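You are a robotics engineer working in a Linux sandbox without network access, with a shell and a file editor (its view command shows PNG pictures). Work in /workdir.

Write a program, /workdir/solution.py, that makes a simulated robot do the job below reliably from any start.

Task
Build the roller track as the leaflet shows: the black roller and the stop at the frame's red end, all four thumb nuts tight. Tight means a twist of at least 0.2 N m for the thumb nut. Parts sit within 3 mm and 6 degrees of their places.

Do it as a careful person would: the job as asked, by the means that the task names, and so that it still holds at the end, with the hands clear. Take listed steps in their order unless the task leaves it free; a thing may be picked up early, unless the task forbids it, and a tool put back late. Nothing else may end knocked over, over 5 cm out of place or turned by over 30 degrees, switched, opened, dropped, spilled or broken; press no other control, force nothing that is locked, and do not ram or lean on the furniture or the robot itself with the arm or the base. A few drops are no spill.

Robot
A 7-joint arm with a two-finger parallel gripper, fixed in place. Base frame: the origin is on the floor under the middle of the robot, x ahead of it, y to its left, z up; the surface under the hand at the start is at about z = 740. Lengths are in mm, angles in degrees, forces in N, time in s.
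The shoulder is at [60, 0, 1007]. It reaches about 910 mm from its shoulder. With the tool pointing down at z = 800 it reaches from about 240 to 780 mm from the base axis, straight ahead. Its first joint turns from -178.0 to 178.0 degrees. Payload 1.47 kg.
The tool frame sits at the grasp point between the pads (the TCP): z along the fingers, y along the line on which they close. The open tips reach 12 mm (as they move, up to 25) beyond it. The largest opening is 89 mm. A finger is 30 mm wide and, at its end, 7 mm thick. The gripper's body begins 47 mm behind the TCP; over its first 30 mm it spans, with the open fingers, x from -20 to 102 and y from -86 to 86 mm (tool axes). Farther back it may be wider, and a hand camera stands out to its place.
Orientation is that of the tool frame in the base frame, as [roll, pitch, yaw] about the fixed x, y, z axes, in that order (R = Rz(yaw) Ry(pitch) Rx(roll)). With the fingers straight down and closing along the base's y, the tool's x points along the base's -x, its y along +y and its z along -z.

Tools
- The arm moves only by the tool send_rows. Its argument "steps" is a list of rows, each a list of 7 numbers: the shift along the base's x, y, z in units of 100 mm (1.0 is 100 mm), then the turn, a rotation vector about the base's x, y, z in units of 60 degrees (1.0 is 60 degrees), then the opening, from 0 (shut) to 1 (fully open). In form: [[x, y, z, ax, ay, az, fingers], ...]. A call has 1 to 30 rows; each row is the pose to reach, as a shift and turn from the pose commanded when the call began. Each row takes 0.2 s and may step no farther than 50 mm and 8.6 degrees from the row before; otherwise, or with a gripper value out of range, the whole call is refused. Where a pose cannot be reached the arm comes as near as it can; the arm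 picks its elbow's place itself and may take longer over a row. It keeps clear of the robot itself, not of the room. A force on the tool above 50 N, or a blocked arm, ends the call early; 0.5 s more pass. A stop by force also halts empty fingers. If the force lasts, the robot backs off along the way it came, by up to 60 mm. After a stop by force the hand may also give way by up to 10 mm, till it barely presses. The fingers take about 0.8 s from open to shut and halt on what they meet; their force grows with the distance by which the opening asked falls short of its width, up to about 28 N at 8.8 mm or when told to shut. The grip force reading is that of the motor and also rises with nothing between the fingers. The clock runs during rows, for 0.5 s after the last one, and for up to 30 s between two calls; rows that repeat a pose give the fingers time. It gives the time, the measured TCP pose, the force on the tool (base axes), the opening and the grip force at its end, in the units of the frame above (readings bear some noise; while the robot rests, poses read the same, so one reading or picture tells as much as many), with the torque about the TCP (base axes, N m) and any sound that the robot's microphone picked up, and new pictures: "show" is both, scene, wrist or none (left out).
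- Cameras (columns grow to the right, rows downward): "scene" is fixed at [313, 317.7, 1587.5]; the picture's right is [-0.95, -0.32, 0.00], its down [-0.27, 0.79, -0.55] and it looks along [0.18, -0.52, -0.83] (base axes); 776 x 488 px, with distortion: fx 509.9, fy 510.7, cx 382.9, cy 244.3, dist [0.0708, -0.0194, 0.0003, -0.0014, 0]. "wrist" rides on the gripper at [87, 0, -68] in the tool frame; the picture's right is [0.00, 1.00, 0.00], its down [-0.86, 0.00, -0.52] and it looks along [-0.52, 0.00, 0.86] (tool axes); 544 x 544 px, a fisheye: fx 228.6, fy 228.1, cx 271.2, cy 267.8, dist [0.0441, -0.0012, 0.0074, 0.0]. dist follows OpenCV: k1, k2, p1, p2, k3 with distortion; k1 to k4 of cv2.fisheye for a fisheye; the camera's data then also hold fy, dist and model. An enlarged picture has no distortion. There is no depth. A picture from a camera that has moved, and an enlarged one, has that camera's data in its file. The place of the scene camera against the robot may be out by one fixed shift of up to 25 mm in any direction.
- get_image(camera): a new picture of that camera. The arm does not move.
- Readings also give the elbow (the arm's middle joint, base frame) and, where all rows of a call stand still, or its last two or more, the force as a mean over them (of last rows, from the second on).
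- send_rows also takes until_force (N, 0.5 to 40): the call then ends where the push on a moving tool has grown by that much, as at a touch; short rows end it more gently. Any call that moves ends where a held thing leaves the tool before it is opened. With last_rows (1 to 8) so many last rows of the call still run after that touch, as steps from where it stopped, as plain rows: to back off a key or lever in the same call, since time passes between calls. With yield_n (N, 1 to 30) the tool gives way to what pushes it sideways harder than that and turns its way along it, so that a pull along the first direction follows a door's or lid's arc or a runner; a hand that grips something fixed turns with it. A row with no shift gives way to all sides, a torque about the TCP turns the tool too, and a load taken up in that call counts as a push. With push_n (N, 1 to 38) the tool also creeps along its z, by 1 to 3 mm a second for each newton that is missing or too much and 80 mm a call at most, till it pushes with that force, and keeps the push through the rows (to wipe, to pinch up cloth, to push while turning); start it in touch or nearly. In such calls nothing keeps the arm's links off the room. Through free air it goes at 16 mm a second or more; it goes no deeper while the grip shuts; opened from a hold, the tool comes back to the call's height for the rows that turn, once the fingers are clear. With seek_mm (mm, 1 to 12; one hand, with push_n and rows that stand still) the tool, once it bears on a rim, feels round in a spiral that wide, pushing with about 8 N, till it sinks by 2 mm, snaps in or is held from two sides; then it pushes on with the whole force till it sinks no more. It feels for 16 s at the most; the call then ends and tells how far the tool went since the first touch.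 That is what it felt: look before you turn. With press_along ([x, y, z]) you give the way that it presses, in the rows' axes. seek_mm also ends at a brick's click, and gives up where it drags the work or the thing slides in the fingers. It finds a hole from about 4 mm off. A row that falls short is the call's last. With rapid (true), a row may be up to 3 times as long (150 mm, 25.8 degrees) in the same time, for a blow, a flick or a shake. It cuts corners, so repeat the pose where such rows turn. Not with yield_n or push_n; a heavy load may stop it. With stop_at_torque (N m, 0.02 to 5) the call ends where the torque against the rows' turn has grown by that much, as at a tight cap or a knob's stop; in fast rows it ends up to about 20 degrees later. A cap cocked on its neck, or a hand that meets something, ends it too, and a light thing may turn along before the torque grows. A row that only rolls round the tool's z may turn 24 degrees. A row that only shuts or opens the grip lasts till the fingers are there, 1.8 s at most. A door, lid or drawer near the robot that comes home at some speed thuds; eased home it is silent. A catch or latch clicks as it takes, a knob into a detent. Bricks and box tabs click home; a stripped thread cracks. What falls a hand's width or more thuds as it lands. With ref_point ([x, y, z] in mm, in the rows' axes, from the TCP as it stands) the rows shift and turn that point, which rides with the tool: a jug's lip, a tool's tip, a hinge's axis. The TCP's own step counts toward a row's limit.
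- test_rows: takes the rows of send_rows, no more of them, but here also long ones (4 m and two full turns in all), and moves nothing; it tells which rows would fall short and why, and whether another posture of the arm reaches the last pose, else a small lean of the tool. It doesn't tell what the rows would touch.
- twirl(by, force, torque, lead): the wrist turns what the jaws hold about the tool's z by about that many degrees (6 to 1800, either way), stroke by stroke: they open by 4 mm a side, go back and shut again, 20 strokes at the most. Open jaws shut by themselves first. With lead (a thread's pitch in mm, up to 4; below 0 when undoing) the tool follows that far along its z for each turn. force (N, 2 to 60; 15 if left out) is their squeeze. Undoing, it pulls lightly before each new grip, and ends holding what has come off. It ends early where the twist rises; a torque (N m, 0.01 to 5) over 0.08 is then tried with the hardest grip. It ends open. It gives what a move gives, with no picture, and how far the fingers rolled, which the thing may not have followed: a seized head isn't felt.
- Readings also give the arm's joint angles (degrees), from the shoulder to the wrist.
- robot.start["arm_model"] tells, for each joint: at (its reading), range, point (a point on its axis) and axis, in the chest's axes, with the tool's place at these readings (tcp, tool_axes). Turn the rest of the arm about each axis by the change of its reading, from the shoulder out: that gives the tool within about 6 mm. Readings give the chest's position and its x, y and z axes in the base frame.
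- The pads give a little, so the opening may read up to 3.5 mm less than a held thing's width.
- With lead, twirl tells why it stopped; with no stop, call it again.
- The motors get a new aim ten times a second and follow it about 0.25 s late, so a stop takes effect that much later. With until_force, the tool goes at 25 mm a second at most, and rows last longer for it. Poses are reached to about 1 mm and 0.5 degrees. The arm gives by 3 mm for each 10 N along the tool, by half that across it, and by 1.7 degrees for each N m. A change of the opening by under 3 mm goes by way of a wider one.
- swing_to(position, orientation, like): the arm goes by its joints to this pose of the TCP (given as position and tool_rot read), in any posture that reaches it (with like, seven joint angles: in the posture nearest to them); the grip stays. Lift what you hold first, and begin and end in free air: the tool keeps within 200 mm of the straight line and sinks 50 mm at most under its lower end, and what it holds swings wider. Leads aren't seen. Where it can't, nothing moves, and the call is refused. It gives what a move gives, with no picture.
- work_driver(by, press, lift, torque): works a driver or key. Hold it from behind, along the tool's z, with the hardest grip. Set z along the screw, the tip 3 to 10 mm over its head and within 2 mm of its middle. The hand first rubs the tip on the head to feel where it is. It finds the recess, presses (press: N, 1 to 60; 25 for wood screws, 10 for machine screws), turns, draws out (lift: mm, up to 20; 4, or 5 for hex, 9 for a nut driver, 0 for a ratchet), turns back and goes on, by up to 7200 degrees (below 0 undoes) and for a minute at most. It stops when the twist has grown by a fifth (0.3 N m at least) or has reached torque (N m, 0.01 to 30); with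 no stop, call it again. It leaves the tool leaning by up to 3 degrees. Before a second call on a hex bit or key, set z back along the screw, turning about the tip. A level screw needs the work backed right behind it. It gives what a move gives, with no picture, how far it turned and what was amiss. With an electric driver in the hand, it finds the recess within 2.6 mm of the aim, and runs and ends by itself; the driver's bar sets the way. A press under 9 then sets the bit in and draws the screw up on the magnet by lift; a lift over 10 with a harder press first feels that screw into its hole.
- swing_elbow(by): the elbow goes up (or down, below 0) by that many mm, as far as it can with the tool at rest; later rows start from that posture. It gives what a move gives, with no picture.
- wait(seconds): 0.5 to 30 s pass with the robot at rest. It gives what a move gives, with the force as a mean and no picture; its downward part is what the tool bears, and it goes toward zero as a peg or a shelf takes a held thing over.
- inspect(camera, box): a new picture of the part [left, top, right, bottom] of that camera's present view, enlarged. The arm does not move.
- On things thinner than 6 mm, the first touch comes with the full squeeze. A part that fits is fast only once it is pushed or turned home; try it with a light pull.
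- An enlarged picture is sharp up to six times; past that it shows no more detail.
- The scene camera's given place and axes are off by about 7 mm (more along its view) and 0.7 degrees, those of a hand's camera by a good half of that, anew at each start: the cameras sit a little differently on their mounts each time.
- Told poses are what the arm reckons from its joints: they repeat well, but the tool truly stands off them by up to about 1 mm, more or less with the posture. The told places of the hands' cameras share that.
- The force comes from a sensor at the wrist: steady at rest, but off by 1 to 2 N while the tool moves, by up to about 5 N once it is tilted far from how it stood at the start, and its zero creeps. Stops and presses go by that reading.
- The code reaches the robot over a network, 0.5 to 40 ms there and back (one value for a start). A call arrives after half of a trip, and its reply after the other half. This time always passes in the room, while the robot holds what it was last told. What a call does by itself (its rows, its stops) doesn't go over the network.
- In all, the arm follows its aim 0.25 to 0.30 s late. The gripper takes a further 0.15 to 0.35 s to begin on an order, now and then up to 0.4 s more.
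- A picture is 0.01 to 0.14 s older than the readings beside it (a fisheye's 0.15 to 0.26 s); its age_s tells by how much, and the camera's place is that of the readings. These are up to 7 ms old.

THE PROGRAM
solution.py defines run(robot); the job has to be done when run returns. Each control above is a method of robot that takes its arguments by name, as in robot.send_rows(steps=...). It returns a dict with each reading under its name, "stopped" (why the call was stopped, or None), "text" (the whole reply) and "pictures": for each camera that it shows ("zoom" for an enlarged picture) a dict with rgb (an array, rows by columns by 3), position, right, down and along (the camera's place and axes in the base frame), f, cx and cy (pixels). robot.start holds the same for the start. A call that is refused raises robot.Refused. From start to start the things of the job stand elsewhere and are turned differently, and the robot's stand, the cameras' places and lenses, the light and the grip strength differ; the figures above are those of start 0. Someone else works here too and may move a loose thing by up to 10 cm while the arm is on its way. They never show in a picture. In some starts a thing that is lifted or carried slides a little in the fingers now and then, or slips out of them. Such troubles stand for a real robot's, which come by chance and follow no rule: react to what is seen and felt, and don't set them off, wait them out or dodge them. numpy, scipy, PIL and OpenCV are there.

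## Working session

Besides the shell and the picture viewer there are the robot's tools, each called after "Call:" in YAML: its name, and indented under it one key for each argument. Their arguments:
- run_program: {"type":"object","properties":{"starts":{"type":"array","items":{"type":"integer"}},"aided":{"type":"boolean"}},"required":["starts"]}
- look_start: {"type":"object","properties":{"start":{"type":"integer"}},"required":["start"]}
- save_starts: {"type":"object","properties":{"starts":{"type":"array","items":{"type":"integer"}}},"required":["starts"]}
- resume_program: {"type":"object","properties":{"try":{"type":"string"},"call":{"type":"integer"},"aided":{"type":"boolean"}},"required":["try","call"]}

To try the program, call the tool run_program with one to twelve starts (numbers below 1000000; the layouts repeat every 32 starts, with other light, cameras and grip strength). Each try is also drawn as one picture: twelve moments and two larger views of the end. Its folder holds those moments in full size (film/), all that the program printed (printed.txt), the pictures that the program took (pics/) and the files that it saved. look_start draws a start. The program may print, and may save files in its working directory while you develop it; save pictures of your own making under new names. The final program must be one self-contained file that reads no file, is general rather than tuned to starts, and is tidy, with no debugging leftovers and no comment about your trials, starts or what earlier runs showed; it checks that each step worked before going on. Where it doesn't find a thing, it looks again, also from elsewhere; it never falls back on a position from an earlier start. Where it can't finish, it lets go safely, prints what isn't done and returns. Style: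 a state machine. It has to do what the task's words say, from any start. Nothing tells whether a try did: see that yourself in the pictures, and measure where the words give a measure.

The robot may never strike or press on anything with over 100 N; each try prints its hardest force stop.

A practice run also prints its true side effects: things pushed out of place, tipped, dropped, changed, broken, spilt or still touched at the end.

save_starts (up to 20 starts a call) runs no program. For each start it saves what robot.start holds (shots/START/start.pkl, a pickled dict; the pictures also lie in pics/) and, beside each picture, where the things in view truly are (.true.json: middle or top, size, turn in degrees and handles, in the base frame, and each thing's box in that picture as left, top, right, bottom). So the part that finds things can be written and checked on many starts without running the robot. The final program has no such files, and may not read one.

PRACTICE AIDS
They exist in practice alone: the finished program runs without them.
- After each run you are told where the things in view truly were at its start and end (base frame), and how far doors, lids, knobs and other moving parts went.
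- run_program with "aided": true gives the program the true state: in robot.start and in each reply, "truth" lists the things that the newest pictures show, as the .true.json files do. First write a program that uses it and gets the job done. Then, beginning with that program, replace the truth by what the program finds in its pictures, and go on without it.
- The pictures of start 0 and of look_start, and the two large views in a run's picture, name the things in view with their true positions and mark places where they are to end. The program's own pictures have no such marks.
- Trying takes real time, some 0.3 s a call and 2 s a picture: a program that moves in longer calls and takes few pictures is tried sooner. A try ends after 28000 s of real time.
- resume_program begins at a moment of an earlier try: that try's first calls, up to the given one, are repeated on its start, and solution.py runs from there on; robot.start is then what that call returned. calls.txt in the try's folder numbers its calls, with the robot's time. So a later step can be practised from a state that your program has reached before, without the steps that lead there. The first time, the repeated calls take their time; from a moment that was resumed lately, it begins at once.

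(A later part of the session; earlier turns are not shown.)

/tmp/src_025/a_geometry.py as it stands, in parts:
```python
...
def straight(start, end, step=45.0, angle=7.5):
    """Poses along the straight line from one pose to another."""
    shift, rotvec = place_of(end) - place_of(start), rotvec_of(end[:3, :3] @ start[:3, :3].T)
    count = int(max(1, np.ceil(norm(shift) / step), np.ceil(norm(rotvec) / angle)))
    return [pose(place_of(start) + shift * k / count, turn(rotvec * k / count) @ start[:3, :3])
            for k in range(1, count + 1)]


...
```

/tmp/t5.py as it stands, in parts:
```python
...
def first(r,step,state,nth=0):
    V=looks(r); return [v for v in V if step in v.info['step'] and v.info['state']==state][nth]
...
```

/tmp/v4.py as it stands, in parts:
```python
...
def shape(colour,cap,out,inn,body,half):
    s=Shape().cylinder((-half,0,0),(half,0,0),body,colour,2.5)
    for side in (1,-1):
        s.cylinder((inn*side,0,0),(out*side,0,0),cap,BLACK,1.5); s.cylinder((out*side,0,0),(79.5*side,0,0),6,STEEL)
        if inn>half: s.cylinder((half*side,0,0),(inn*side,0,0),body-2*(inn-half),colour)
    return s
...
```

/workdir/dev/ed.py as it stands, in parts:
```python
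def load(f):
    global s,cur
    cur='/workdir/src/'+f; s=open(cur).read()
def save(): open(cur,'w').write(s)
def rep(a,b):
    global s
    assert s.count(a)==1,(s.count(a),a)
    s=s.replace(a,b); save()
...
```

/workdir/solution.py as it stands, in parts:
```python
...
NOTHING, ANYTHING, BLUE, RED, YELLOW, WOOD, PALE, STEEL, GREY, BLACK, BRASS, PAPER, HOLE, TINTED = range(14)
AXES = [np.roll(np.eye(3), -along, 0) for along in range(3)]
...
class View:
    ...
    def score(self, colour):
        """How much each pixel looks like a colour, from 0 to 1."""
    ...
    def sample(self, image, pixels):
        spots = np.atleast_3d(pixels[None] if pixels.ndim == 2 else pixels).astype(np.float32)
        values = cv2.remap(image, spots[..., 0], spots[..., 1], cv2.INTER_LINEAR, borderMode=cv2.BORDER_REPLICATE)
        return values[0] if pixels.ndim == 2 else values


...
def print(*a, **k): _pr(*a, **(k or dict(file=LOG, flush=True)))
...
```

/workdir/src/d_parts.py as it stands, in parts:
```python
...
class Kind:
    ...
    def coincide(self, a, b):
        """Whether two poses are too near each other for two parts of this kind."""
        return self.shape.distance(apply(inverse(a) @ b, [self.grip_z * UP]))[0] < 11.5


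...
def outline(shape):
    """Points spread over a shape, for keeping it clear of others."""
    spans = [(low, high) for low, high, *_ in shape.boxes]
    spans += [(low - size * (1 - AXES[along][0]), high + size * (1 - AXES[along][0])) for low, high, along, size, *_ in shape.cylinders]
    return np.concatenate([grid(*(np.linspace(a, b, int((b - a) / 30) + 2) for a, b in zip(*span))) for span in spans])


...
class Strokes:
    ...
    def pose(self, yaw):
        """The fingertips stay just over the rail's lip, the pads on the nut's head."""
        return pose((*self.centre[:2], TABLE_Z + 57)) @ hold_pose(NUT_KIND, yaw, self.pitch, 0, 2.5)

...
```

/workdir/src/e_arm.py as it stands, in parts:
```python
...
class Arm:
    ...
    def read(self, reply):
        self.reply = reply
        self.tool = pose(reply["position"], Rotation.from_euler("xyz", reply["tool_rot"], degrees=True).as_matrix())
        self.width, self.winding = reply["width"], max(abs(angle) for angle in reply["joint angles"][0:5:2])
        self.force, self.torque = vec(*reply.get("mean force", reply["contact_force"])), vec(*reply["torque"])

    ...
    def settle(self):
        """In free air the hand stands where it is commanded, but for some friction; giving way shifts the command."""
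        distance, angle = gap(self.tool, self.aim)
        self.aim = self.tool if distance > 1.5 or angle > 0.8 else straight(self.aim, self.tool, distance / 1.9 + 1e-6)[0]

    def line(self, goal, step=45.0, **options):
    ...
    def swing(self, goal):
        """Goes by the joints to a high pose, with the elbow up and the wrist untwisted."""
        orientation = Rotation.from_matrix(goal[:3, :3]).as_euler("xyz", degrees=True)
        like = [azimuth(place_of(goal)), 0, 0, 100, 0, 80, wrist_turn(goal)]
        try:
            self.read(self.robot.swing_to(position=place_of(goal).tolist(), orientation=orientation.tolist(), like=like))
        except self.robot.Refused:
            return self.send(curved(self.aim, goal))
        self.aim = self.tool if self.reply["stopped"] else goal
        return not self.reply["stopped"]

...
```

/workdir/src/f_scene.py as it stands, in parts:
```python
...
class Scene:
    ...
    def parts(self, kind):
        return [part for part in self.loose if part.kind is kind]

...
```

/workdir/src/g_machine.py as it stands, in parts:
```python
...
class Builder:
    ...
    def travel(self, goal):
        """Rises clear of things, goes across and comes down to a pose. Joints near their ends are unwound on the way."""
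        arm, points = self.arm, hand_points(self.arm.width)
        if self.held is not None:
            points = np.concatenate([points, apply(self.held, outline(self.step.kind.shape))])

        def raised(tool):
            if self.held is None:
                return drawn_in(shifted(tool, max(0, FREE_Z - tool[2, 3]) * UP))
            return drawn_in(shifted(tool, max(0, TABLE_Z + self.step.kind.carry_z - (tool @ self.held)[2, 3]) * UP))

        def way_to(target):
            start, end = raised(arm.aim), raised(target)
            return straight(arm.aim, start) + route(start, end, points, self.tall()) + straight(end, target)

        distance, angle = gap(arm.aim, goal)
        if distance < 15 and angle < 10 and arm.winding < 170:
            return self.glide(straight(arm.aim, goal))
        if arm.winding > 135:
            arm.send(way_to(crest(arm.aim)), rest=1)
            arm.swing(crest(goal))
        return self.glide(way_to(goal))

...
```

```bash
cd /workdir; cat src/f_scene.py; cat dev/trace.py; cat dev/drop.py
```

```text
# --------------------------------------------------------------------------------------
# What stands where, as far as the pictures have shown it.
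# --------------------------------------------------------------------------------------
EITHER_WAY = np.eye(4), HALF_TURN
ALL_YAWS = np.arange(0, 180, 3)
CLOSE = 300.0


def apart(where, point):
    return norm((place_of(where) - point)[:2])


def sight(view, shape, guesses, others=()):
    """The best fit near guesses of a shape that stands on the table, or None."""
    fits = [fit(view, shape, guess, ON_TABLE, others, (20, 12, 6, 3, 2)) for guess in guesses]
    return max((found for found in fits if found.share > 0.55), key=lambda found: found.support, default=None)


def candidates(view, marks, centre, span, count=3, variants=(np.eye(4),), known=(), lift=0.0):
    """Rough poses of things that show the marks, on the table in front of the robot."""
    yaws = [0] if marks[1] is NUT_MARKS[1] else ALL_YAWS
    found = [guess for guess, _ in search(view, marks, centre, span, yaws, known, lift)
             if 190 < radius(place_of(guess)) < 1000 and abs(azimuth(place_of(guess))) < 120]
    return [guess @ variant for guess in found[:count] for variant in variants]


def distinct(kind, fits, share):
    """Of fits that the picture bears out to a share, the best one for each part."""
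    kept = []
    for found in sorted(fits, key=lambda found: -found.support * found.share ** 2):
        if found.share > share and not any(kind.coincide(other.where, found.where) for other in kept):
            kept.append(found)
    return kept


def face_up(roller):
    """A roller's pose, spun about its axle so that its z points as far up as it can."""
    across = unit(np.cross(UP, roller[:3, 0]))
    return pose(place_of(roller), np.column_stack([roller[:3, 0], across, np.cross(roller[:3, 0], across)]))


def clashes(kind, where, known):
    """Whether a part at this pose would lie inside of things that are known, or be one of them."""
    core = apply(where, grid(kind.offset * vec(-1, 0, 1), 0, kind.grip_z))
    edges = apply(where, kind.shape.edges(300 * UP)[0])
    return clearance(core, known) < kind.width / 2 - 7 or clearance(edges, known) < -5


def fit_stray(view, kind, guess, attitude, known, raised):
    """Fits a part that lies flat on the table, or at any slant on something else."""
    def attempt(start, reaches):
        found = fit(view, kind.shape, start, spread, known, reaches, attitude)
        if kind is RAIL_KIND and found.share > 0.4:
            found = fit_lengthwise(view, RAIL, found.where, spread, known)
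        return Fit(found.where) if clashes(kind, found.where, known) else found

    spread = ANYHOW if raised else ON_TABLE * (1, 1, 1, 1, 1, 3)
    best = attempt(guess, (16, 10, 6, 3, 2))
    if not raised:
        return replace(best, support=1.15 * best.support)
    if kind is not RAIL_KIND:
        ray = unit(place_of(guess) - place_of(view.camera))
        for depth, slant in product((0, -10, 10), (12, -12, 24, -24) if kind in ROLLER_KINDS else (0,)):
            start = shifted(guess, depth * ray) @ attitude @ screw((0, 0, 0, 0, slant, 0)) @ inverse(attitude)
            best = max(best, attempt(start, (14, 10, 6, 4, 3, 2)), key=lambda found: found.support)
    return best


def redness(view, frame):
    pixels = view.project(apply(frame, grid(np.arange(166, 186, 3), (-100, -90, -80, 80, 90, 100), FRAME_TOP)))
    return float((view.sample(view.score(RED), pixels) * view.shows(pixels)).sum())


class Scene:
    def __init__(self):
        self.frame, self.track = None, FRAME
        self.fixtures, self.loose = {}, []
        self.vacated = []       # where nuts have stood
        self.racked, self.emptied = [None] * len(RACK_PLACES), set()

    def built(self):
        return [] if self.frame is None else [(self.track, self.frame)]

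    def standing(self):
        return self.built() + list(self.fixtures.values())

    def parts(self, kind):
        return [part for part in self.loose if part.kind is kind]

    def things(self, but=None, kind=None):
        """All that is known to stand on the table, but for one part or all parts of one kind."""
        parts = [(part.kind.shape, part.where) for part in self.loose if part is not but and part.kind is not kind]
        return self.standing() + parts

    def see_frame(self, view, others=(), needed=True):
        """The frame's pose in this picture, which shares the errors of the arm's present posture."""
        found = fit(view, self.track, self.frame, (20, 20, 0.15, 0.03, 0.03, 6), others)
        if not needed and (found.share < 0.55 or found.support < 80):
            return self.frame
        distance, angle = gap(found.where, self.frame)
        if found.share < (0.4 if distance < 5 and angle < 1.5 else 0.55):
            guesses = candidates(view, FRAME_MARKS, place_of(self.frame), 130, variants=EITHER_WAY)
            guesses = [guess for guess in guesses if gap(guess, self.frame)[1] < 90]
            found = sight(view, self.track, guesses, others)
            if not found:
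                raise Setback("the frame is not to be seen")
        self.frame = levelled(found.where)
        return found.where

    def see_leaflet(self, view):
        centre = place_of(self.frame)
        outward = azimuth(centre)
        found = search(view, LEAFLET_MARKS, centre + 200 * toward(outward), 250, outward - 90 + np.arange(-60, 61, 3))
        if found:
            self.fixtures["leaflet"] = LEAFLET, found[0][0] @ LEAFLET_LEAN

    def see_rack(self, view, centre, span):
        """Finds the rack; its slots look alike, so each pose is weighed against those a slot farther on."""
        known = [self.fixtures["rack"][1]] if "rack" in self.fixtures else []
        found = sight(view, FULL_RACK, known) or sight(view, FULL_RACK, candidates(view, RACK_MARKS, centre, span))
        if not found:
            return False
        best = found
        for shift in (53, -53, 106, -106):
            other = fit(view, FULL_RACK, found.where @ pose((0, shift, 0)), ON_TABLE, (), (4, 2))
            best = other if other.support > best.support + 6 * len(known) else best
        rack = min((best.where @ way for way in EITHER_WAY), key=lambda where: sum(gap(where, k)[1] for k in known))
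        self.fixtures["rack"] = RACK, levelled(rack)
        return True

    def see_racked(self, view):
        """Notes for each slot in plain view whether a steel roller, the black one or none lies in it."""
        rack, eye = self.fixtures["rack"][1], place_of(view.camera)
        for k, place in enumerate(RACK_PLACES):
            where = rack @ place
            facing = unit(np.cross(where[:3, 0], np.cross(eye - place_of(where), where[:3, 0])))
            points = apply(where, grid(np.linspace(-55, 55, 12), (-4, 0, 4), 0)) + 13 * unit(facing + UP)
            behind = cast([(STEEL_ROLLER, rack @ other) for other in RACK_PLACES if other is not place], eye, points)[1]
            pixels = view.project(points[view.shows(view.project(points)) & (behind == NOTHING)])
            if len(pixels) >= 9 and (k not in self.emptied or gap(where, view.camera)[0] < 220):
                wood, table, black = (view.sample(view.score(colour), pixels).mean() for colour in (WOOD, NOTHING, BLACK))
                self.racked[k] = None if wood + table > 0.6 else BLACK_KIND if black > 0.65 else STEEL_KIND

    def see_rollers(self, view, centre, span):
        """Lists the rollers in the rack. Those right under the camera have to lie straight in their slots."""
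        if not self.see_rack(view, centre, span + 160):
            return
        self.see_racked(view)
        rack = self.fixtures["rack"][1]
        self.loose = [part for part in self.loose if part.slot is None]
        strays = [part for part in self.loose if part.kind in ROLLER_KINDS]
        racked = [Part(kind, rack @ RACK_PLACES[k], k) for k, kind in enumerate(self.racked) if kind]
        self.loose += [part for part in racked if not any(part.kind.coincide(part.where, s.where) for s in strays)]
        for part in racked:
            if part in self.loose and gap(part.where, view.tool)[0] < 190:
                found = fit(view, part.kind.shape, part.where, (2, 1, 0.5, 0.01, 0.3, 0.5), self.things(part), (4, 2))
                if found.share < 0.5 and found.support < 0:
                    self.taken(part)

    def see_stop(self, view, centre, span):
        guesses = candidates(view, STOP_MARKS, centre, span, known=self.standing())
        found = sight(view, STOP_IN_HOLDER, guesses, self.built())
        if found and found.support > 25:
            self.fixtures["holder"] = HOLDER, found.where
            self.note(STOP_KIND, [Fit(found.where @ pose(7 * UP))])

    def see_rails(self, view, centre, span):
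        others = self.things(kind=RAIL_KIND)
        guesses = candidates(view, RAIL_MARKS, centre, span, 4, RAIL_KIND.attitudes, self.standing())
        fits = [fit(view, RAIL, guess, ON_TABLE, others, (20, 12, 6, 3, 2)) for guess in guesses]
        fits = [fit_lengthwise(view, RAIL, found.where, ON_TABLE, others) for found in distinct(RAIL_KIND, fits, 0.4)]
        self.note(RAIL_KIND, distinct(RAIL_KIND, fits, 0.7))

    def see_nuts(self, view, centre, span):
        guesses = candidates(view, NUT_MARKS, centre, span, 8, known=self.standing())
        fits = [fit(view, NUT, guess, ON_TABLE, self.built(), (8, 4, 2)) for guess in guesses]
        self.note(NUT_KIND, distinct(NUT_KIND, [found for found in fits if found.support > 20], 0.7))

    def see_parts(self, view, kind, centre, span):
        """Brings up to date which parts of a kind lie ready near a point."""
        self.loose = [part for part in self.loose if part.kind is not kind or apart(part.where, centre) > span / 2
                      or part.stray and (gap(part.where, view.camera)[0] > CLOSE or self.see_again(view, part))]
        see = {STOP_KIND: self.see_stop, RAIL_KIND: self.see_rails, NUT_KIND: self.see_nuts}.get(kind, self.see_rollers)
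        see(view, centre, span)

    def see_strays(self, view, kind, centre, span, visited=()):
        """Looks for a part that lies anyhow near a point, on the table or on top of other things.

        Gives its place for a closer look, or None. It is listed only where it is seen from near."""
        known, fits = self.things(), []
        for marks, lift in ((ANYTHING, *kind.marks[1:]), 0), (kind.marks, 0), (kind.marks, 22), (kind.marks, 48):
            for guess in candidates(view, marks, centre, span, 2, known=known, lift=lift):
                far = gap(guess, view.camera)[0] > CLOSE
                if not far or all(apart(guess, spot) > 60 for spot in visited):
                    least = (0.75 if kind is NUT_KIND else 0.6) if lift else (0.5 if far else 0.6)
                    tries = [fit_stray(view, kind, guess, attitude, known, lift > 0) for attitude in kind.attitudes]
                    fits += [(found, far) for found in tries if found.share > least and found.support > 15]
        found, far = max(fits, key=lambda pair: pair[0].support, default=(None, False))
        if found and not far:
            self.loose.append(Part(kind, face_up(found.where) if kind in ROLLER_KINDS else found.where, stray=view))
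        return place_of(found.where) if found else None

    def see_again(self, view, part):
        """Places a fallen roller by two pictures, as one tells its height and slant poorly; False where it is gone."""
        if part.kind not in ROLLER_KINDS:
            return False
        shape, known, ray = part.kind.shape, self.things(part), unit(place_of(part.where) - place_of(part.stray.camera))
        starts = [shifted(part.where, depth * ray) @ screw((0, 0, 0, 0, slant, 0))
                  for depth, slant in product((0, -15, 15, -30, 30), (0, 12, -12))]
        fits = [fit([part.stray, view], shape, start, ANYHOW, known, (12, 8, 5, 3, 2)) for start in starts]
        part.where = face_up(max(fits, key=lambda found: found.support).where)
        found = judged(part.where, [match(view, shape, part.where, known, 3)])
        return found.share > 0.55 and not clashes(part.kind, part.where, known)

    def note(self, kind, fits):
        """Lists parts that were seen, in place of earlier sightings of the same."""
        for found in fits:
            self.loose = [part for part in self.loose if part.kind is not kind or not kind.coincide(found.where, part.where)]
            if clearance(apply(found.where, [kind.grip_z * UP]), self.built()) > 10:
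                self.loose.append(Part(kind, found.where))

    def see_seated(self, views, kind, seat):
        """Whether pictures from two sides show a part down on its seat at both ends."""
        for view in views:
            view.refer_to(self.see_frame(view, [(kind.shape, self.frame @ seat)]))
        spread, slant = (2, 2, 10, 0.05, 5 if kind.span > 100 else 0.5, 1), np.degrees(kind.entry / kind.span)
        starts = [seat @ screw((0, 0, abs(way) * kind.entry / 2, 0, way * slant, 0)) for way in (0, 1, -1)]
        fits = [fit(views, kind.shape, start, spread, [(self.track, np.eye(4))], (5, 3, 2)) for start in starts]
        ends, least = grid((-kind.span / 2, kind.span / 2), 0, 0), max(0.4, max(found.share for found in fits) - 0.1)
        offs = [apply(inverse(seat) @ found.where, ends) - ends for found in fits if found.share > least]
        return any(np.abs(off[:, :2]).max() < 7 and off[:, 2].max() < max(4.5, kind.entry / 2) for off in offs)

    def taken(self, part):
        self.loose.remove(part)
        if part.slot is not None:
            self.racked[part.slot] = None
            self.emptied.add(part.slot)
        if part.kind is NUT_KIND and not part.stray:
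            self.vacated.append(place_of(part.where))

    def free_spots(self, nut):
        """Places on the table where a nut has stood or this one lies, with nothing else near."""
        head = apply(nut.where, NUT_KIND.grip_z * UP)
        spots = self.vacated + [head] * bool(head[2] < TABLE_Z + 18)
        return [spot for spot in spots if clearance(vec(*spot[:2], TABLE_Z + 28), self.things(nut)) > 25]


# ======== practice-only tracing ========
import os, pickle, time, traceback
np.set_printoptions(precision=2, suppress=True, linewidth=250)
LOG = open('log.txt', 'w')
LOOKS = []
WATCHDOG = 1600
def P(*a): print(*a, file=LOG, flush=True)
def fmt(w): return '(%.1f %.1f %.1f | %.2f %.2f %.2f)' % (*place_of(w), *Rotation.from_matrix(w[:3, :3]).as_euler('xyz', degrees=True))
class Spy:
    def __init__(s, robot): s.r = robot; s.start = robot.start; s.Refused = robot.Refused; s.n = 0; s.last = None
    def __getattr__(s, name):
        def call(**k):
            if s.last and s.last.get('time', 0) - s.start.get('time', 0) > WATCHDOG: raise RuntimeError('watchdog')
            out = getattr(s.r, name)(**k); s.n += 1; s.last = out; return out
        return call
_send, _look, _fit, _cal = Arm.send, Arm.look, fit, calibrate
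def send(a, poses, rest=0, **o):
    ok = _send(a, poses, rest, **o); l = a.reply; g = poses[-1]
    P('  #%d t%.1f n%d' % (a.robot.n, l['time'], len(poses)), ' '.join('%s=%s' % (k[:9], v) for k, v in o.items()), place_of(a.tool).round(1), np.round(tool_angles(a.tool), 1), 'e', (place_of(a.tool) - place_of(g)).round(1), 'F', a.force.round(1), 'T', a.torque, 'w', a.width, l['grip_force'], 'q', np.round(l['joint angles']).astype(int), 'S%.0f' % stretch(a.tool), '' if ok else 'STOP ' + (l['stopped'] or 'short')[:90], l.get('sound', ''))
    if 'seek_mm' in o: P('      seek', l.get('the tool went since the first touch'), l['stopped'])
    return ok
TOLD = []
def look(a):
    v = _look(a); tr = a.robot.last.get('truth'); S = B.scene
    LOOKS.append(dict(n=a.robot.n, tool=a.tool, width=a.width, mount=a.mount, table=a.table, truth=tr, state=B.state, step=B.step.name if B.step else '', held=B.held, frame=S.frame,
                      fixtures={k: w for k, (_, w) in S.fixtures.items()}, loose=[(p.kind.name, p.where, p.slot, bool(p.stray)) for p in S.loose], vacated=list(S.vacated), done=[s.done for s in B.steps]))
    pickle.dump(LOOKS, open('looks.pkl', 'wb')); P('  #%d LOOK %d' % (a.robot.n, len(LOOKS) - 1)); return v
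DEPTH = [0]
def logged(f, tag):
    def g(view, shape, guess, *a, **k):
        DEPTH[0] += 1; t0 = time.process_time()
        try: r = f(view, shape, guess, *a, **k)
        finally: DEPTH[0] -= 1
        name = next((n for n, s in globals().items() if s is shape), 'track' if shape is B.scene.track else 'joined')
        if not DEPTH[0]: P('     ', tag, name, 'q%.2f s%.0f' % (r.share, r.support), fmt(r.where), 'moved', fmt(inverse(guess) @ r.where), '%.1fs' % (time.process_time() - t0))
        return r
    return g
fit, fit_held = logged(fit, 'fit'), logged(fit_held, 'held')
def quiet(f, tag):
    def g(S, view, kind, *a):
        DEPTH[0] += 1; t0 = time.process_time()
        try: return f(S, view, kind, *a)
        finally:
            DEPTH[0] -= 1
            P('     ', tag, '%.1fs' % (time.process_time() - t0), *[('S' if p.stray else '') + ('slot%d' % p.slot if p.slot is not None else fmt(p.where)) for p in S.parts(kind)])
    return g
Scene.see_parts, Scene.see_strays = quiet(Scene.see_parts, 'parts'), quiet(Scene.see_strays, 'strays')
_pr = print
def print(*a, **k): _pr(*a, **(k or dict(file=LOG, flush=True)))
def calibrate(views, frame):
    m, f = _cal(views, frame); P('      cal', m, fmt(f.where), f.share); return m, f
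_ps = plan_strokes
def plan_strokes(*a):
    r = _ps(*a); P('      strokes', r); return r
Arm.send, Arm.look = send, look
def traced(name):
    f = getattr(Builder, name)
    def g(b):
        b.state = name; P('==', name, '|', b.step.name if b.step else '', '' if b.held is None else 'held ' + fmt(inverse(b.held)))
        try: return f(b)
        except Setback as e: P('!! SETBACK', e); raise
    setattr(Builder, name, g)
import inspect as _i
_src = ['find_frame', 'calibrate', 'survey', 'approach', 'take', 'align', 'insert', 'release', 'screw_on', 'tighten', 'recover', 'finish', 'put_down', 'check', 'hunt', 'feel']
for _n in _src:
    if hasattr(Builder, _n): traced(_n)
def run(robot):
    global B
    B = Builder(Spy(robot)); B.state = ''
    try: B.run()
    except Exception: P(traceback.format_exc()); _pr(traceback.format_exc()[-400:])
    P('END', B.arm.reply['time']); _pr('done', sum(s.done for s in B.steps))
_swing = Arm.swing
def swing(a, goal):
    r = _swing(a, goal); l = a.reply
    P('  #%d t%.1f SWING' % (a.robot.n, l['time']), place_of(a.tool).round(1), np.round(tool_angles(a.tool), 1), 'e', (place_of(a.tool) - place_of(goal)).round(1), 'F', a.force, 'q', np.round(l['joint angles']).astype(int), l['stopped']); return r
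Arm.swing = swing


# ======== practice-only: lets parts fall on the way, to exercise the recovery ========
WATCHDOG = 2600
ODDS = {'steel roller': 0.4, 'black roller': 0.6, 'stop': 0.0, 'rail': 0.7, 'thumb nut': 0.5}
DROP = dict(armed=False, rng=None, count={})
_take = Builder.take
def take(b):
    DROP['armed'] = False
    r = _take(b)
    if DROP['rng'] is None: DROP['rng'] = np.random.default_rng(int(abs(b.scene.frame[0, 3]) * 1000))
    DROP['armed'] = b.grip.rest is None and DROP['count'].get(b.step.name, 0) < 1 and DROP['rng'].random() < ODDS[b.step.kind.name]
    return r
Builder.take = take
def send_rows(s, **k):
    if s.last and s.last.get('time', 0) - s.start.get('time', 0) > WATCHDOG: raise RuntimeError('watchdog')
    if DROP['armed'] and B.state == 'align':
        DROP['armed'] = False; DROP['count'][B.step.name] = 1
        steps = [list(r) for r in k['steps']]; at = int(DROP['rng'].integers(0, max(1, min(12, len(steps) - 2))))
        steps = steps[:at + 4]
        for r in steps[at:]: r[6] = (B.step.kind.width + 16) / 89
        s.r.send_rows(steps=steps); out = s.r.send_rows(steps=[[0, 0, 0, 0, 0, 0, 0]]); s.n += 2
        P('DROPPED', B.step.name, 'row', at); out['stopped'] = 'dropped for practice'
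    else:
        out = s.r.send_rows(**k); s.n += 1
    s.last = out; return out
Spy.send_rows = send_rows
```

```bash
cd /workdir; cat /tmp/t3.py; echo ------; cat /tmp/t5.py; echo ------; cat dev/use.py; echo -----; cat dev/ed.py; echo ----; cat dev/sum.py; ls; ls tries 2>/dev/null | tail -20
```

```text
exec(open('/workdir/dev/use.py').read())
# survey on stored looks: found parts against the truth
runs=sorted(os.path.basename(d) for d in glob.glob('/workdir/runs/02[45]_start*'))
for r in runs[int(sys.argv[1])::2]:
    V=looks(r); v=next(v for v in V if v.info['state']=='survey'); i=v.info
    S=Scene(); S.frame=i['frame']; c=place_of(S.frame); S.see_frame(v); S.see_leaflet(v)
    for kind, span in ((STEEL_KIND, 360), (STOP_KIND, 640), (RAIL_KIND, 600), (NUT_KIND, 340)): S.see_parts(v,kind,c,span)
    out=[]
    for kind in (STOP_KIND,RAIL_KIND,NUT_KIND):
        e=[]
        for p in S.parts(kind):
            q=apply(p.where,CENTRE[kind.name]); t=near(i['truth'],TNAME[kind.name],q); e.append('%.0f'%norm(q-t['centre']) if t else '?')
        out.append(kind.name+':'+','.join(e))
    print(r,*out,flush=True)
------
exec(open('/workdir/dev/use.py').read())
def first(r,step,state,nth=0):
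    V=looks(r); return [v for v in V if step in v.info['step'] and v.info['state']==state][nth]
for r,step,state,n in [('026_start49','black','hunt',1),('026_start53','slot 6','hunt',1),('026_start40','slot 3','hunt',-1),('026_start36','slot 5','hunt',0),('026_start45','slot 4','hunt',-1)]:
    v=first(r,step,state,n); i=v.info; S=scene_of(i); st=step_of(i); S.loose=[p for p in S.loose if p.slot is not None or p.kind not in ROLLER_KINDS]
    for t in i['truth']:
        q=apply(inverse(S.frame),t['centre'])
        if TNAME[st.kind.name] in t['name'] and abs(q[2]-41)>1.5 and abs(q[2]-23)>1:
            p=Part(st.kind,flat_pose(*t['centre'],t['yaw']+90),stray=v); t0=time.time()
            g=best_grip(p,S.frame@st.seat,S.things(),S.standing(),[]); t1=time.time()
            h=rolling_touch(p,S.things(),[]); t2=time.time()
            print(r,q.round(),'grip',g and np.round(tool_angles(g.pick)),'%.1fs'%(t1-t0),'touch',h and (np.round(tool_angles(h.pick)),S.frame[:3,:3].T@(place_of(h.rest)-place_of(h.pick)),apply(inverse(p.where),place_of(h.pick))),'%.1fs'%(t2-t1),flush=True)
            if h:
                p.where=shifted(p.where,(place_of(h.rest)-place_of(h.pick))*0.46); t0=time.time(); g=best_grip(p,S.frame@st.seat,S.things(),S.standing(),[]); print('   after',g and np.round(tool_angles(g.pick)),'%.1fs'%(time.time()-t0))
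------
import glob,pickle,sys,time,os
from PIL import Image
for _f in sorted(glob.glob('/workdir/src/*.py')): exec(compile(open(_f).read(),_f,'exec'))
np.set_printoptions(precision=2,suppress=True,linewidth=200)
def load(d):
    L=pickle.load(open(f'/workdir/runs/{d}/log.pkl','rb'))
    T=None
    if isinstance(L,tuple): L,T=L
    V=[]; tc=None
    for l in L:
        c=table_colour(l[1]['rgb']); tc=c if c is not None else tc
        v=View(l[1],tc,np.zeros(6),pose(l[2],l[3]),l[5] if len(l)>5 else 89); v.tag=l[0]; v.truth=l[4]; V.append(v)
    return V,T
def draw(view,things,others=(),scale=2,im=None,crop=None):
    if im is None: im=cv2.resize(view.picture['rgb'],None,fx=scale,fy=scale,interpolation=cv2.INTER_CUBIC)
    for shape,where in things:
        P,N,C=visible_edges(view,shape,where,others)
        if not len(P): continue
        px=view.project(apply(where,P)); o=find_edges(view,px,N,C,3)
        for p,x in zip(px,o):
            c=(0,255,0) if abs(x)<0.6 else (255,255,0) if abs(x)<1.2 else (255,0,0) if np.isfinite(x) else (255,0,255)
            cv2.circle(im,tuple(np.round(((p+.5)*scale-.5)*16).astype(int).tolist()),16,c,-1,cv2.LINE_AA,4)
    return im
def tile(ims,cols,out='/workdir/v/a.png'):
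    h=max(i.shape[0] for i in ims);w=max(i.shape[1] for i in ims)
    M=np.zeros((-(-len(ims)//cols)*h,cols*w,3),np.uint8)
    for k,i in enumerate(ims):
        if i.dtype!=np.uint8: i=np.clip(i*255,0,255).astype(np.uint8)
        if i.ndim==2: i=np.dstack([i]*3)
        M[k//cols*h:k//cols*h+i.shape[0],k%cols*w:k%cols*w+i.shape[1]]=i
    Image.fromarray(M).save(out)
def rect(view,W,xr,yr,res=0.25,grid=10):
    xs=np.arange(xr[0],xr[1],res); ys=np.arange(yr[1],yr[0],-res)
    X,Y=np.meshgrid(xs,ys)
    uv=view.project(apply(W,np.dstack([X,Y,0*X]))).astype(np.float32)
    im=cv2.remap(view.picture['rgb'],uv[...,0],uv[...,1],cv2.INTER_CUBIC).copy()
    if grid:
        for x in np.arange(np.ceil(xr[0]/grid)*grid,xr[1],grid):
            u=int(round((x-xr[0])/res)); im[::4,min(u,im.shape[1]-1)]=(255,0,255); cv2.putText(im,'%g'%x,(u+1,10),0,.35,(255,255,0))
        for y in np.arange(np.ceil(yr[0]/grid)*grid,yr[1],grid):
            v=int(round((yr[1]-y)/res)); im[min(v,im.shape[0]-1),::4]=(255,0,255); cv2.putText(im,'%g'%y,(1,v-1),0,.35,(255,255,0))
    return im
def tpose(t,z=740,dyaw=0): return flat_pose(*t['centre'][:2],z,t['yaw']+dyaw)
import json
def looks(d):
    """Views of a traced run, each with .info (the tracer's record)."""
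    L=pickle.load(open(f'/workdir/runs/{d}/looks.pkl','rb')); V=[]
    files=[f for f in sorted(glob.glob(f'/workdir/runs/{d}/pics/*_wrist.png'),key=lambda f:int(os.path.basename(f).split('_')[0])) if not f.endswith('/000_wrist.png')]
    byn={int(os.path.basename(f).split('_')[0]):f for f in files}
    for k,l in enumerate(L):
        f=files[k] if len(files)>=len(L) else None
        if f is None: break
        p=json.load(open(f[:-3]+'json')); p['rgb']=np.array(Image.open(f).convert('RGB'))
        v=View(p,l['table'],l['mount'],l['tool'],l['width']); v.info=l; v.file=f; V.append(v)
    return V
def near(truth,name,p):
    c=[t for t in truth or [] if name in t['name']]
    return min(c,key=lambda t:norm(np.subtract(t['centre'],p))) if c else None
def far_of(F): return np.sign(F[:3,1]@(place_of(F)-SHOULDER))
def step_of(i): return next(s for s in leaflet_steps(far_of(i['frame'])) if s.name==i['step'])
def track_of(i):
    t=FRAME
    for s,d in zip(leaflet_steps(far_of(i['frame'])),i['done']):
        if d: t=t.joined(s.kind.shape,shifted(s.seat,-6*UP) if s.kind is NUT_KIND else s.seat,s.kind is RAIL_KIND)
    return t
def six(w): return np.r_[place_of(w),rotvec_of(w[:3,:3])]
KINDS={k.name:k for k in (STEEL_KIND,BLACK_KIND,STOP_KIND,RAIL_KIND,NUT_KIND)}
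TNAME={'steel roller':'steel roller','black roller':'brake','stop':'end stop','rail':'guide rail','thumb nut':'thumb nut'}
CENTRE={'rail':(0,17,10),'stop':(0,0,27),'thumb nut':(0,0,15)}
def scene_of(i):
    S=Scene(); S.frame=i['frame']; S.track=track_of(i)
    S.fixtures={k:({'leaflet':LEAFLET,'rack':RACK,'holder':HOLDER}[k],w) for k,w in i['fixtures'].items()}
    S.loose=[Part(KINDS[n],w,s) for n,w,s,*_ in i['loose']]
    for p in S.loose:
        if p.slot is not None: S.racked[p.slot]=p.kind
    return S
def versus(i,kind,w):
    c=apply(w,CENTRE.get(kind.name,(0,0,0))); t=near(i['truth'],TNAME[kind.name],c)
    return 'none' if t is None else '%s yaw%.0f/%d tilt%.0f/%d'%(((c-t['centre'])@turn((0,0,yaw_of(w)))).round(1),yaw_of(w),t['yaw'],np.degrees(np.arccos(min(1,w[2,2]))),t['tilt'])
-----
def load(f):
    global s,cur
    cur='/workdir/src/'+f; s=open(cur).read()
def save(): open(cur,'w').write(s)
def rep(a,b):
    global s
    assert s.count(a)==1,(s.count(a),a)
    s=s.replace(a,b); save()
def between(a,b,new):
    global s
    i=s.index(a); j=s.index(b,i) if b else len(s)
    s=s[:i]+new+s[j:]; save()
----
import sys,glob,re
for d in sorted(glob.glob(f'/workdir/runs/{sys.argv[1]}_start*'),key=lambda s:int(s.split('start')[-1])):
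    try: L=open(d+'/log.txt').read().split('\n')
    except Exception: print(d,'no log'); continue
    out=[];last=None
    for n,l in enumerate(L):
        if l.startswith(('Setback','NOT SEATED','Traceback')) or l.startswith('Not done') and not L[n-1].startswith('Not done'):
            t=l.replace('Setback at ','').replace('steel roller in ','').replace('thumb nut on the','nut').replace('rail at the ','').replace('stopped in ','')[:95]
            if t==last: out[-1]+='+' if len(out[-1])<120 else ''
            else: out.append(f'L{n} {t}')
            last=t
    print(d.split('/')[-1],next((l for l in L[::-1] if l.startswith('END')),'?'),*out,sep='\n   ' if out else ' ')
dev
pics
runs
shots
solution.py
src
start0
v
```

```bash
cd /workdir; (timeout 280 python3 /tmp/t3.py 0 > /tmp/t3_0.txt 2>&1 &) ; timeout 280 python3 /tmp/t3.py 1 > /tmp/t3_1.txt 2>&1; sleep 3; cat /tmp/t3_0.txt /tmp/t3_1.txt; awk 'length>120{print FILENAME": "FNR": "length}' src/*.py; python3 -m pyflakes --version; python3 -m pycodestyle --version
```

```text
024_start27 stop:2 rail:2,2 thumb nut:1,2,0,1
024_start30 stop:2 rail:2,2 thumb nut:2,2,2
024_start33 stop:0 rail:2,1 thumb nut:2,1,1,1
024_start37 stop:1 rail:1,2 thumb nut:0,0,1,1
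024_start39 stop:1 rail:1,0 thumb nut:0,1,1,0
024_start48 stop:0 rail:1,1 thumb nut:1,1,1,1
025_start38 stop:1 rail:2,1 thumb nut:1,1,1,1
025_start44 stop:1 rail:1,1 thumb nut:1,1,1,1
025_start52 stop:1 rail:1,2 thumb nut:1,0,0,1
025_start57 stop:3 rail:2,1 thumb nut:2,1,2,2
025_start59 stop:0 rail:1,1 thumb nut:1,1,1,1
025_start65 stop:1 rail:1,0 thumb nut:0,0,0,1
024_start28 stop:3 rail:2 thumb nut:2,2,3,3
024_start31 stop:0 rail:1,1 thumb nut:0,1,1
024_start34 stop:2 rail:2,2 thumb nut:1,1,1,1
024_start38 stop:1 rail:2,1 thumb nut:2,1,1,1
024_start47 stop:1 rail:1,2 thumb nut:1,1,1,1
024_start52 stop:1 rail:1,2 thumb nut:1,0,0,0
025_start42 stop:1 rail:2,2 thumb nut:2,2,2,2
025_start46 stop:3 rail:2,2 thumb nut:2,3,2,2
025_start55 stop:1 rail:1,2 thumb nut:1,1,2,1
025_start58 stop:1 rail:0,1 thumb nut:2,2,1,1,124
025_start64 stop:1 rail:2,2 thumb nut:0,0,1,1
025_start67 stop:3 rail:2,1 thumb nut:2,2,2,2
src/d_parts.py: 106: 136
src/e_arm.py: 47: 122
src/e_arm.py: 83: 121
src/f_scene.py: 143: 122
src/f_scene.py: 220: 125
src/g_machine.py: 69: 121
python3.13: No module named pyflakes
python3.13: No module named pycodestyle
```

```bash
cd /workdir; cat > /tmp/e4.py <<'EOF'
exec(open('/workdir/dev/ed.py').read())
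load('a_geometry.py')
if not s.startswith('"""'):
    s='''"""Builds the roller track of the leaflet: seven rollers, the stop, two guide rails and four thumb nuts.

The hand camera finds each thing by fitting the edges of its known shape to the picture. Builder is the state
machine: it takes a part, measures it in the fingers against the frame, sets it down by touch, and looks
whether it sits in its place before it goes on. A part that was lost on the way is searched for and taken again.
"""
'''+s; save()
load('d_parts.py')
rep('''    spans += [(low - size * (1 - AXES[along][0]), high + size * (1 - AXES[along][0])) for low, high, along, size, *_ in shape.cylinders]
''','''    for low, high, along, size, *_ in shape.cylinders:
        across = size * (1 - AXES[along][0])
        spans.append((low - across, high + across))
''')
load('e_arm.py')
rep('''        self.aim = self.tool if distance > 1.5 or angle > 0.8 else straight(self.aim, self.tool, distance / 1.9 + 1e-6)[0]
''','''        halfway = straight(self.aim, self.tool, distance / 1.9 + 1e-6)[0]
        self.aim = self.tool if distance > 1.5 or angle > 0.8 else halfway
''')
rep('''        orientation = Rotation.from_matrix(goal[:3, :3]).as_euler("xyz", degrees=True)
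''','''        orientation = Rotation.from_matrix(goal[:3, :3]).as_euler("xyz", degrees=True).tolist()
''')
rep("orientation=orientation.tolist(), like","orientation=orientation, like")
load('f_scene.py')
rep('''                wood, table, black = (view.sample(view.score(colour), pixels).mean() for colour in (WOOD, NOTHING, BLACK))
''','''                wood, table, black = (view.sample(view.score(own), pixels).mean() for own in (WOOD, NOTHING, BLACK))
''')
rep('''            self.loose = [part for part in self.loose if part.kind is not kind or not kind.coincide(found.where, part.where)]
''','''            same = [part for part in self.parts(kind) if kind.coincide(found.where, part.where)]
            self.loose = [part for part in self.loose if part not in same]
''')
load('g_machine.py')
rep('''"""Rises clear of things, goes across and comes down to a pose. Joints near their ends are unwound on the way."""''',
    '''"""Rises clear of things, goes across and comes down to a pose; joints near their ends are unwound first."""''')
EOF
python3 /tmp/e4.py; awk 'length>120{print FILENAME": "FNR": "length}' src/*.py; dev/build.sh
cat > /tmp/unused.py <<'EOF'
import ast,re,collections
src=open('/workdir/solution.py').read(); t=ast.parse(src)
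names=set()
for n in ast.walk(t):
    if isinstance(n,(ast.FunctionDef,ast.ClassDef)): names.add(n.name)
    if isinstance(n,ast.Name) and isinstance(n.ctx,ast.Store): names.add(n.id)
    if isinstance(n,ast.Attribute) and isinstance(n.ctx,ast.Store): names.add(n.attr)
    if isinstance(n,ast.alias): names.add(n.asname or n.name)
    if isinstance(n,ast.arg): names.add(n.arg)
loads=collections.Counter()
for n in ast.walk(t):
    if isinstance(n,ast.Name) and isinstance(n.ctx,ast.Load): loads[n.id]+=1
    if isinstance(n,ast.Attribute) and isinstance(n.ctx,ast.Load): loads[n.attr]+=1
print('unused',sorted(n for n in names if not loads[n]))
import builtins
print('undefined',sorted({n.id for n in ast.walk(t) if isinstance(n,ast.Name) and isinstance(n.ctx,ast.Load)}-names-set(dir(builtins))))
EOF
python3 /tmp/unused.py; grep -n "clearance(" src/*.py | grep -v "^src/d_parts.py:.*def " | cut -c1-190; grep -n "headroom" src/*.py | cut -c1-160
```

```text
1815 solution.py
unused ['_', '__init__']
undefined ['setback']
src/d_parts.py:96:    return clearance(apply(tool, hand_points(width)), ())
src/d_parts.py:149:    room = clearance(swept(way, hand_points(part.kind.opening)), [(part.kind.shape, part.where), *things])
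src/d_parts.py:159:    return clearance(apply(tool, hand_points(kind.loosened)), things)
src/d_parts.py:195:        return clearance(apply(roller.where, grid((-45, 0, 45), 24 * side, (0, 15, 30))), things)
src/d_parts.py:205:            spare = clearance(swept(way, hand_points(0)), things)
src/d_parts.py:282:        ways.append((clearance(swept(way, points), things), way))
src/d_parts.py:312:            fine = reachable(shifted(tool, 5 * UP), 3) and clearance(apply(tool, hand_points(36)), things) > 8
src/f_scene.py:48:    return clearance(core, known) < kind.width / 2 - 7 or clearance(edges, known) < -5
src/f_scene.py:222:            if clearance(apply(found.where, [kind.grip_z * UP]), self.built()) > 10:
src/f_scene.py:248:        return [spot for spot in spots if clearance(vec(*spot[:2], TABLE_Z + 28), self.things(nut)) > 25]
src/d_parts.py:94:def headroom(tool, width):
src/d_parts.py:222:            if cost < np.inf and headroom(pick, NUT_KIND.width) > 1.5:
src/d_parts.py:232:        short = max(0, 2 - headroom(tool_pose((0, 0, TABLE_Z + height), 0, later) @ pads, NUT_KIND.width))
src/d_parts.py:264:        picks = [shifted(pick, max(0, 6 - headroom(pick, kind.opening)) * UP) for pick in picks]
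```

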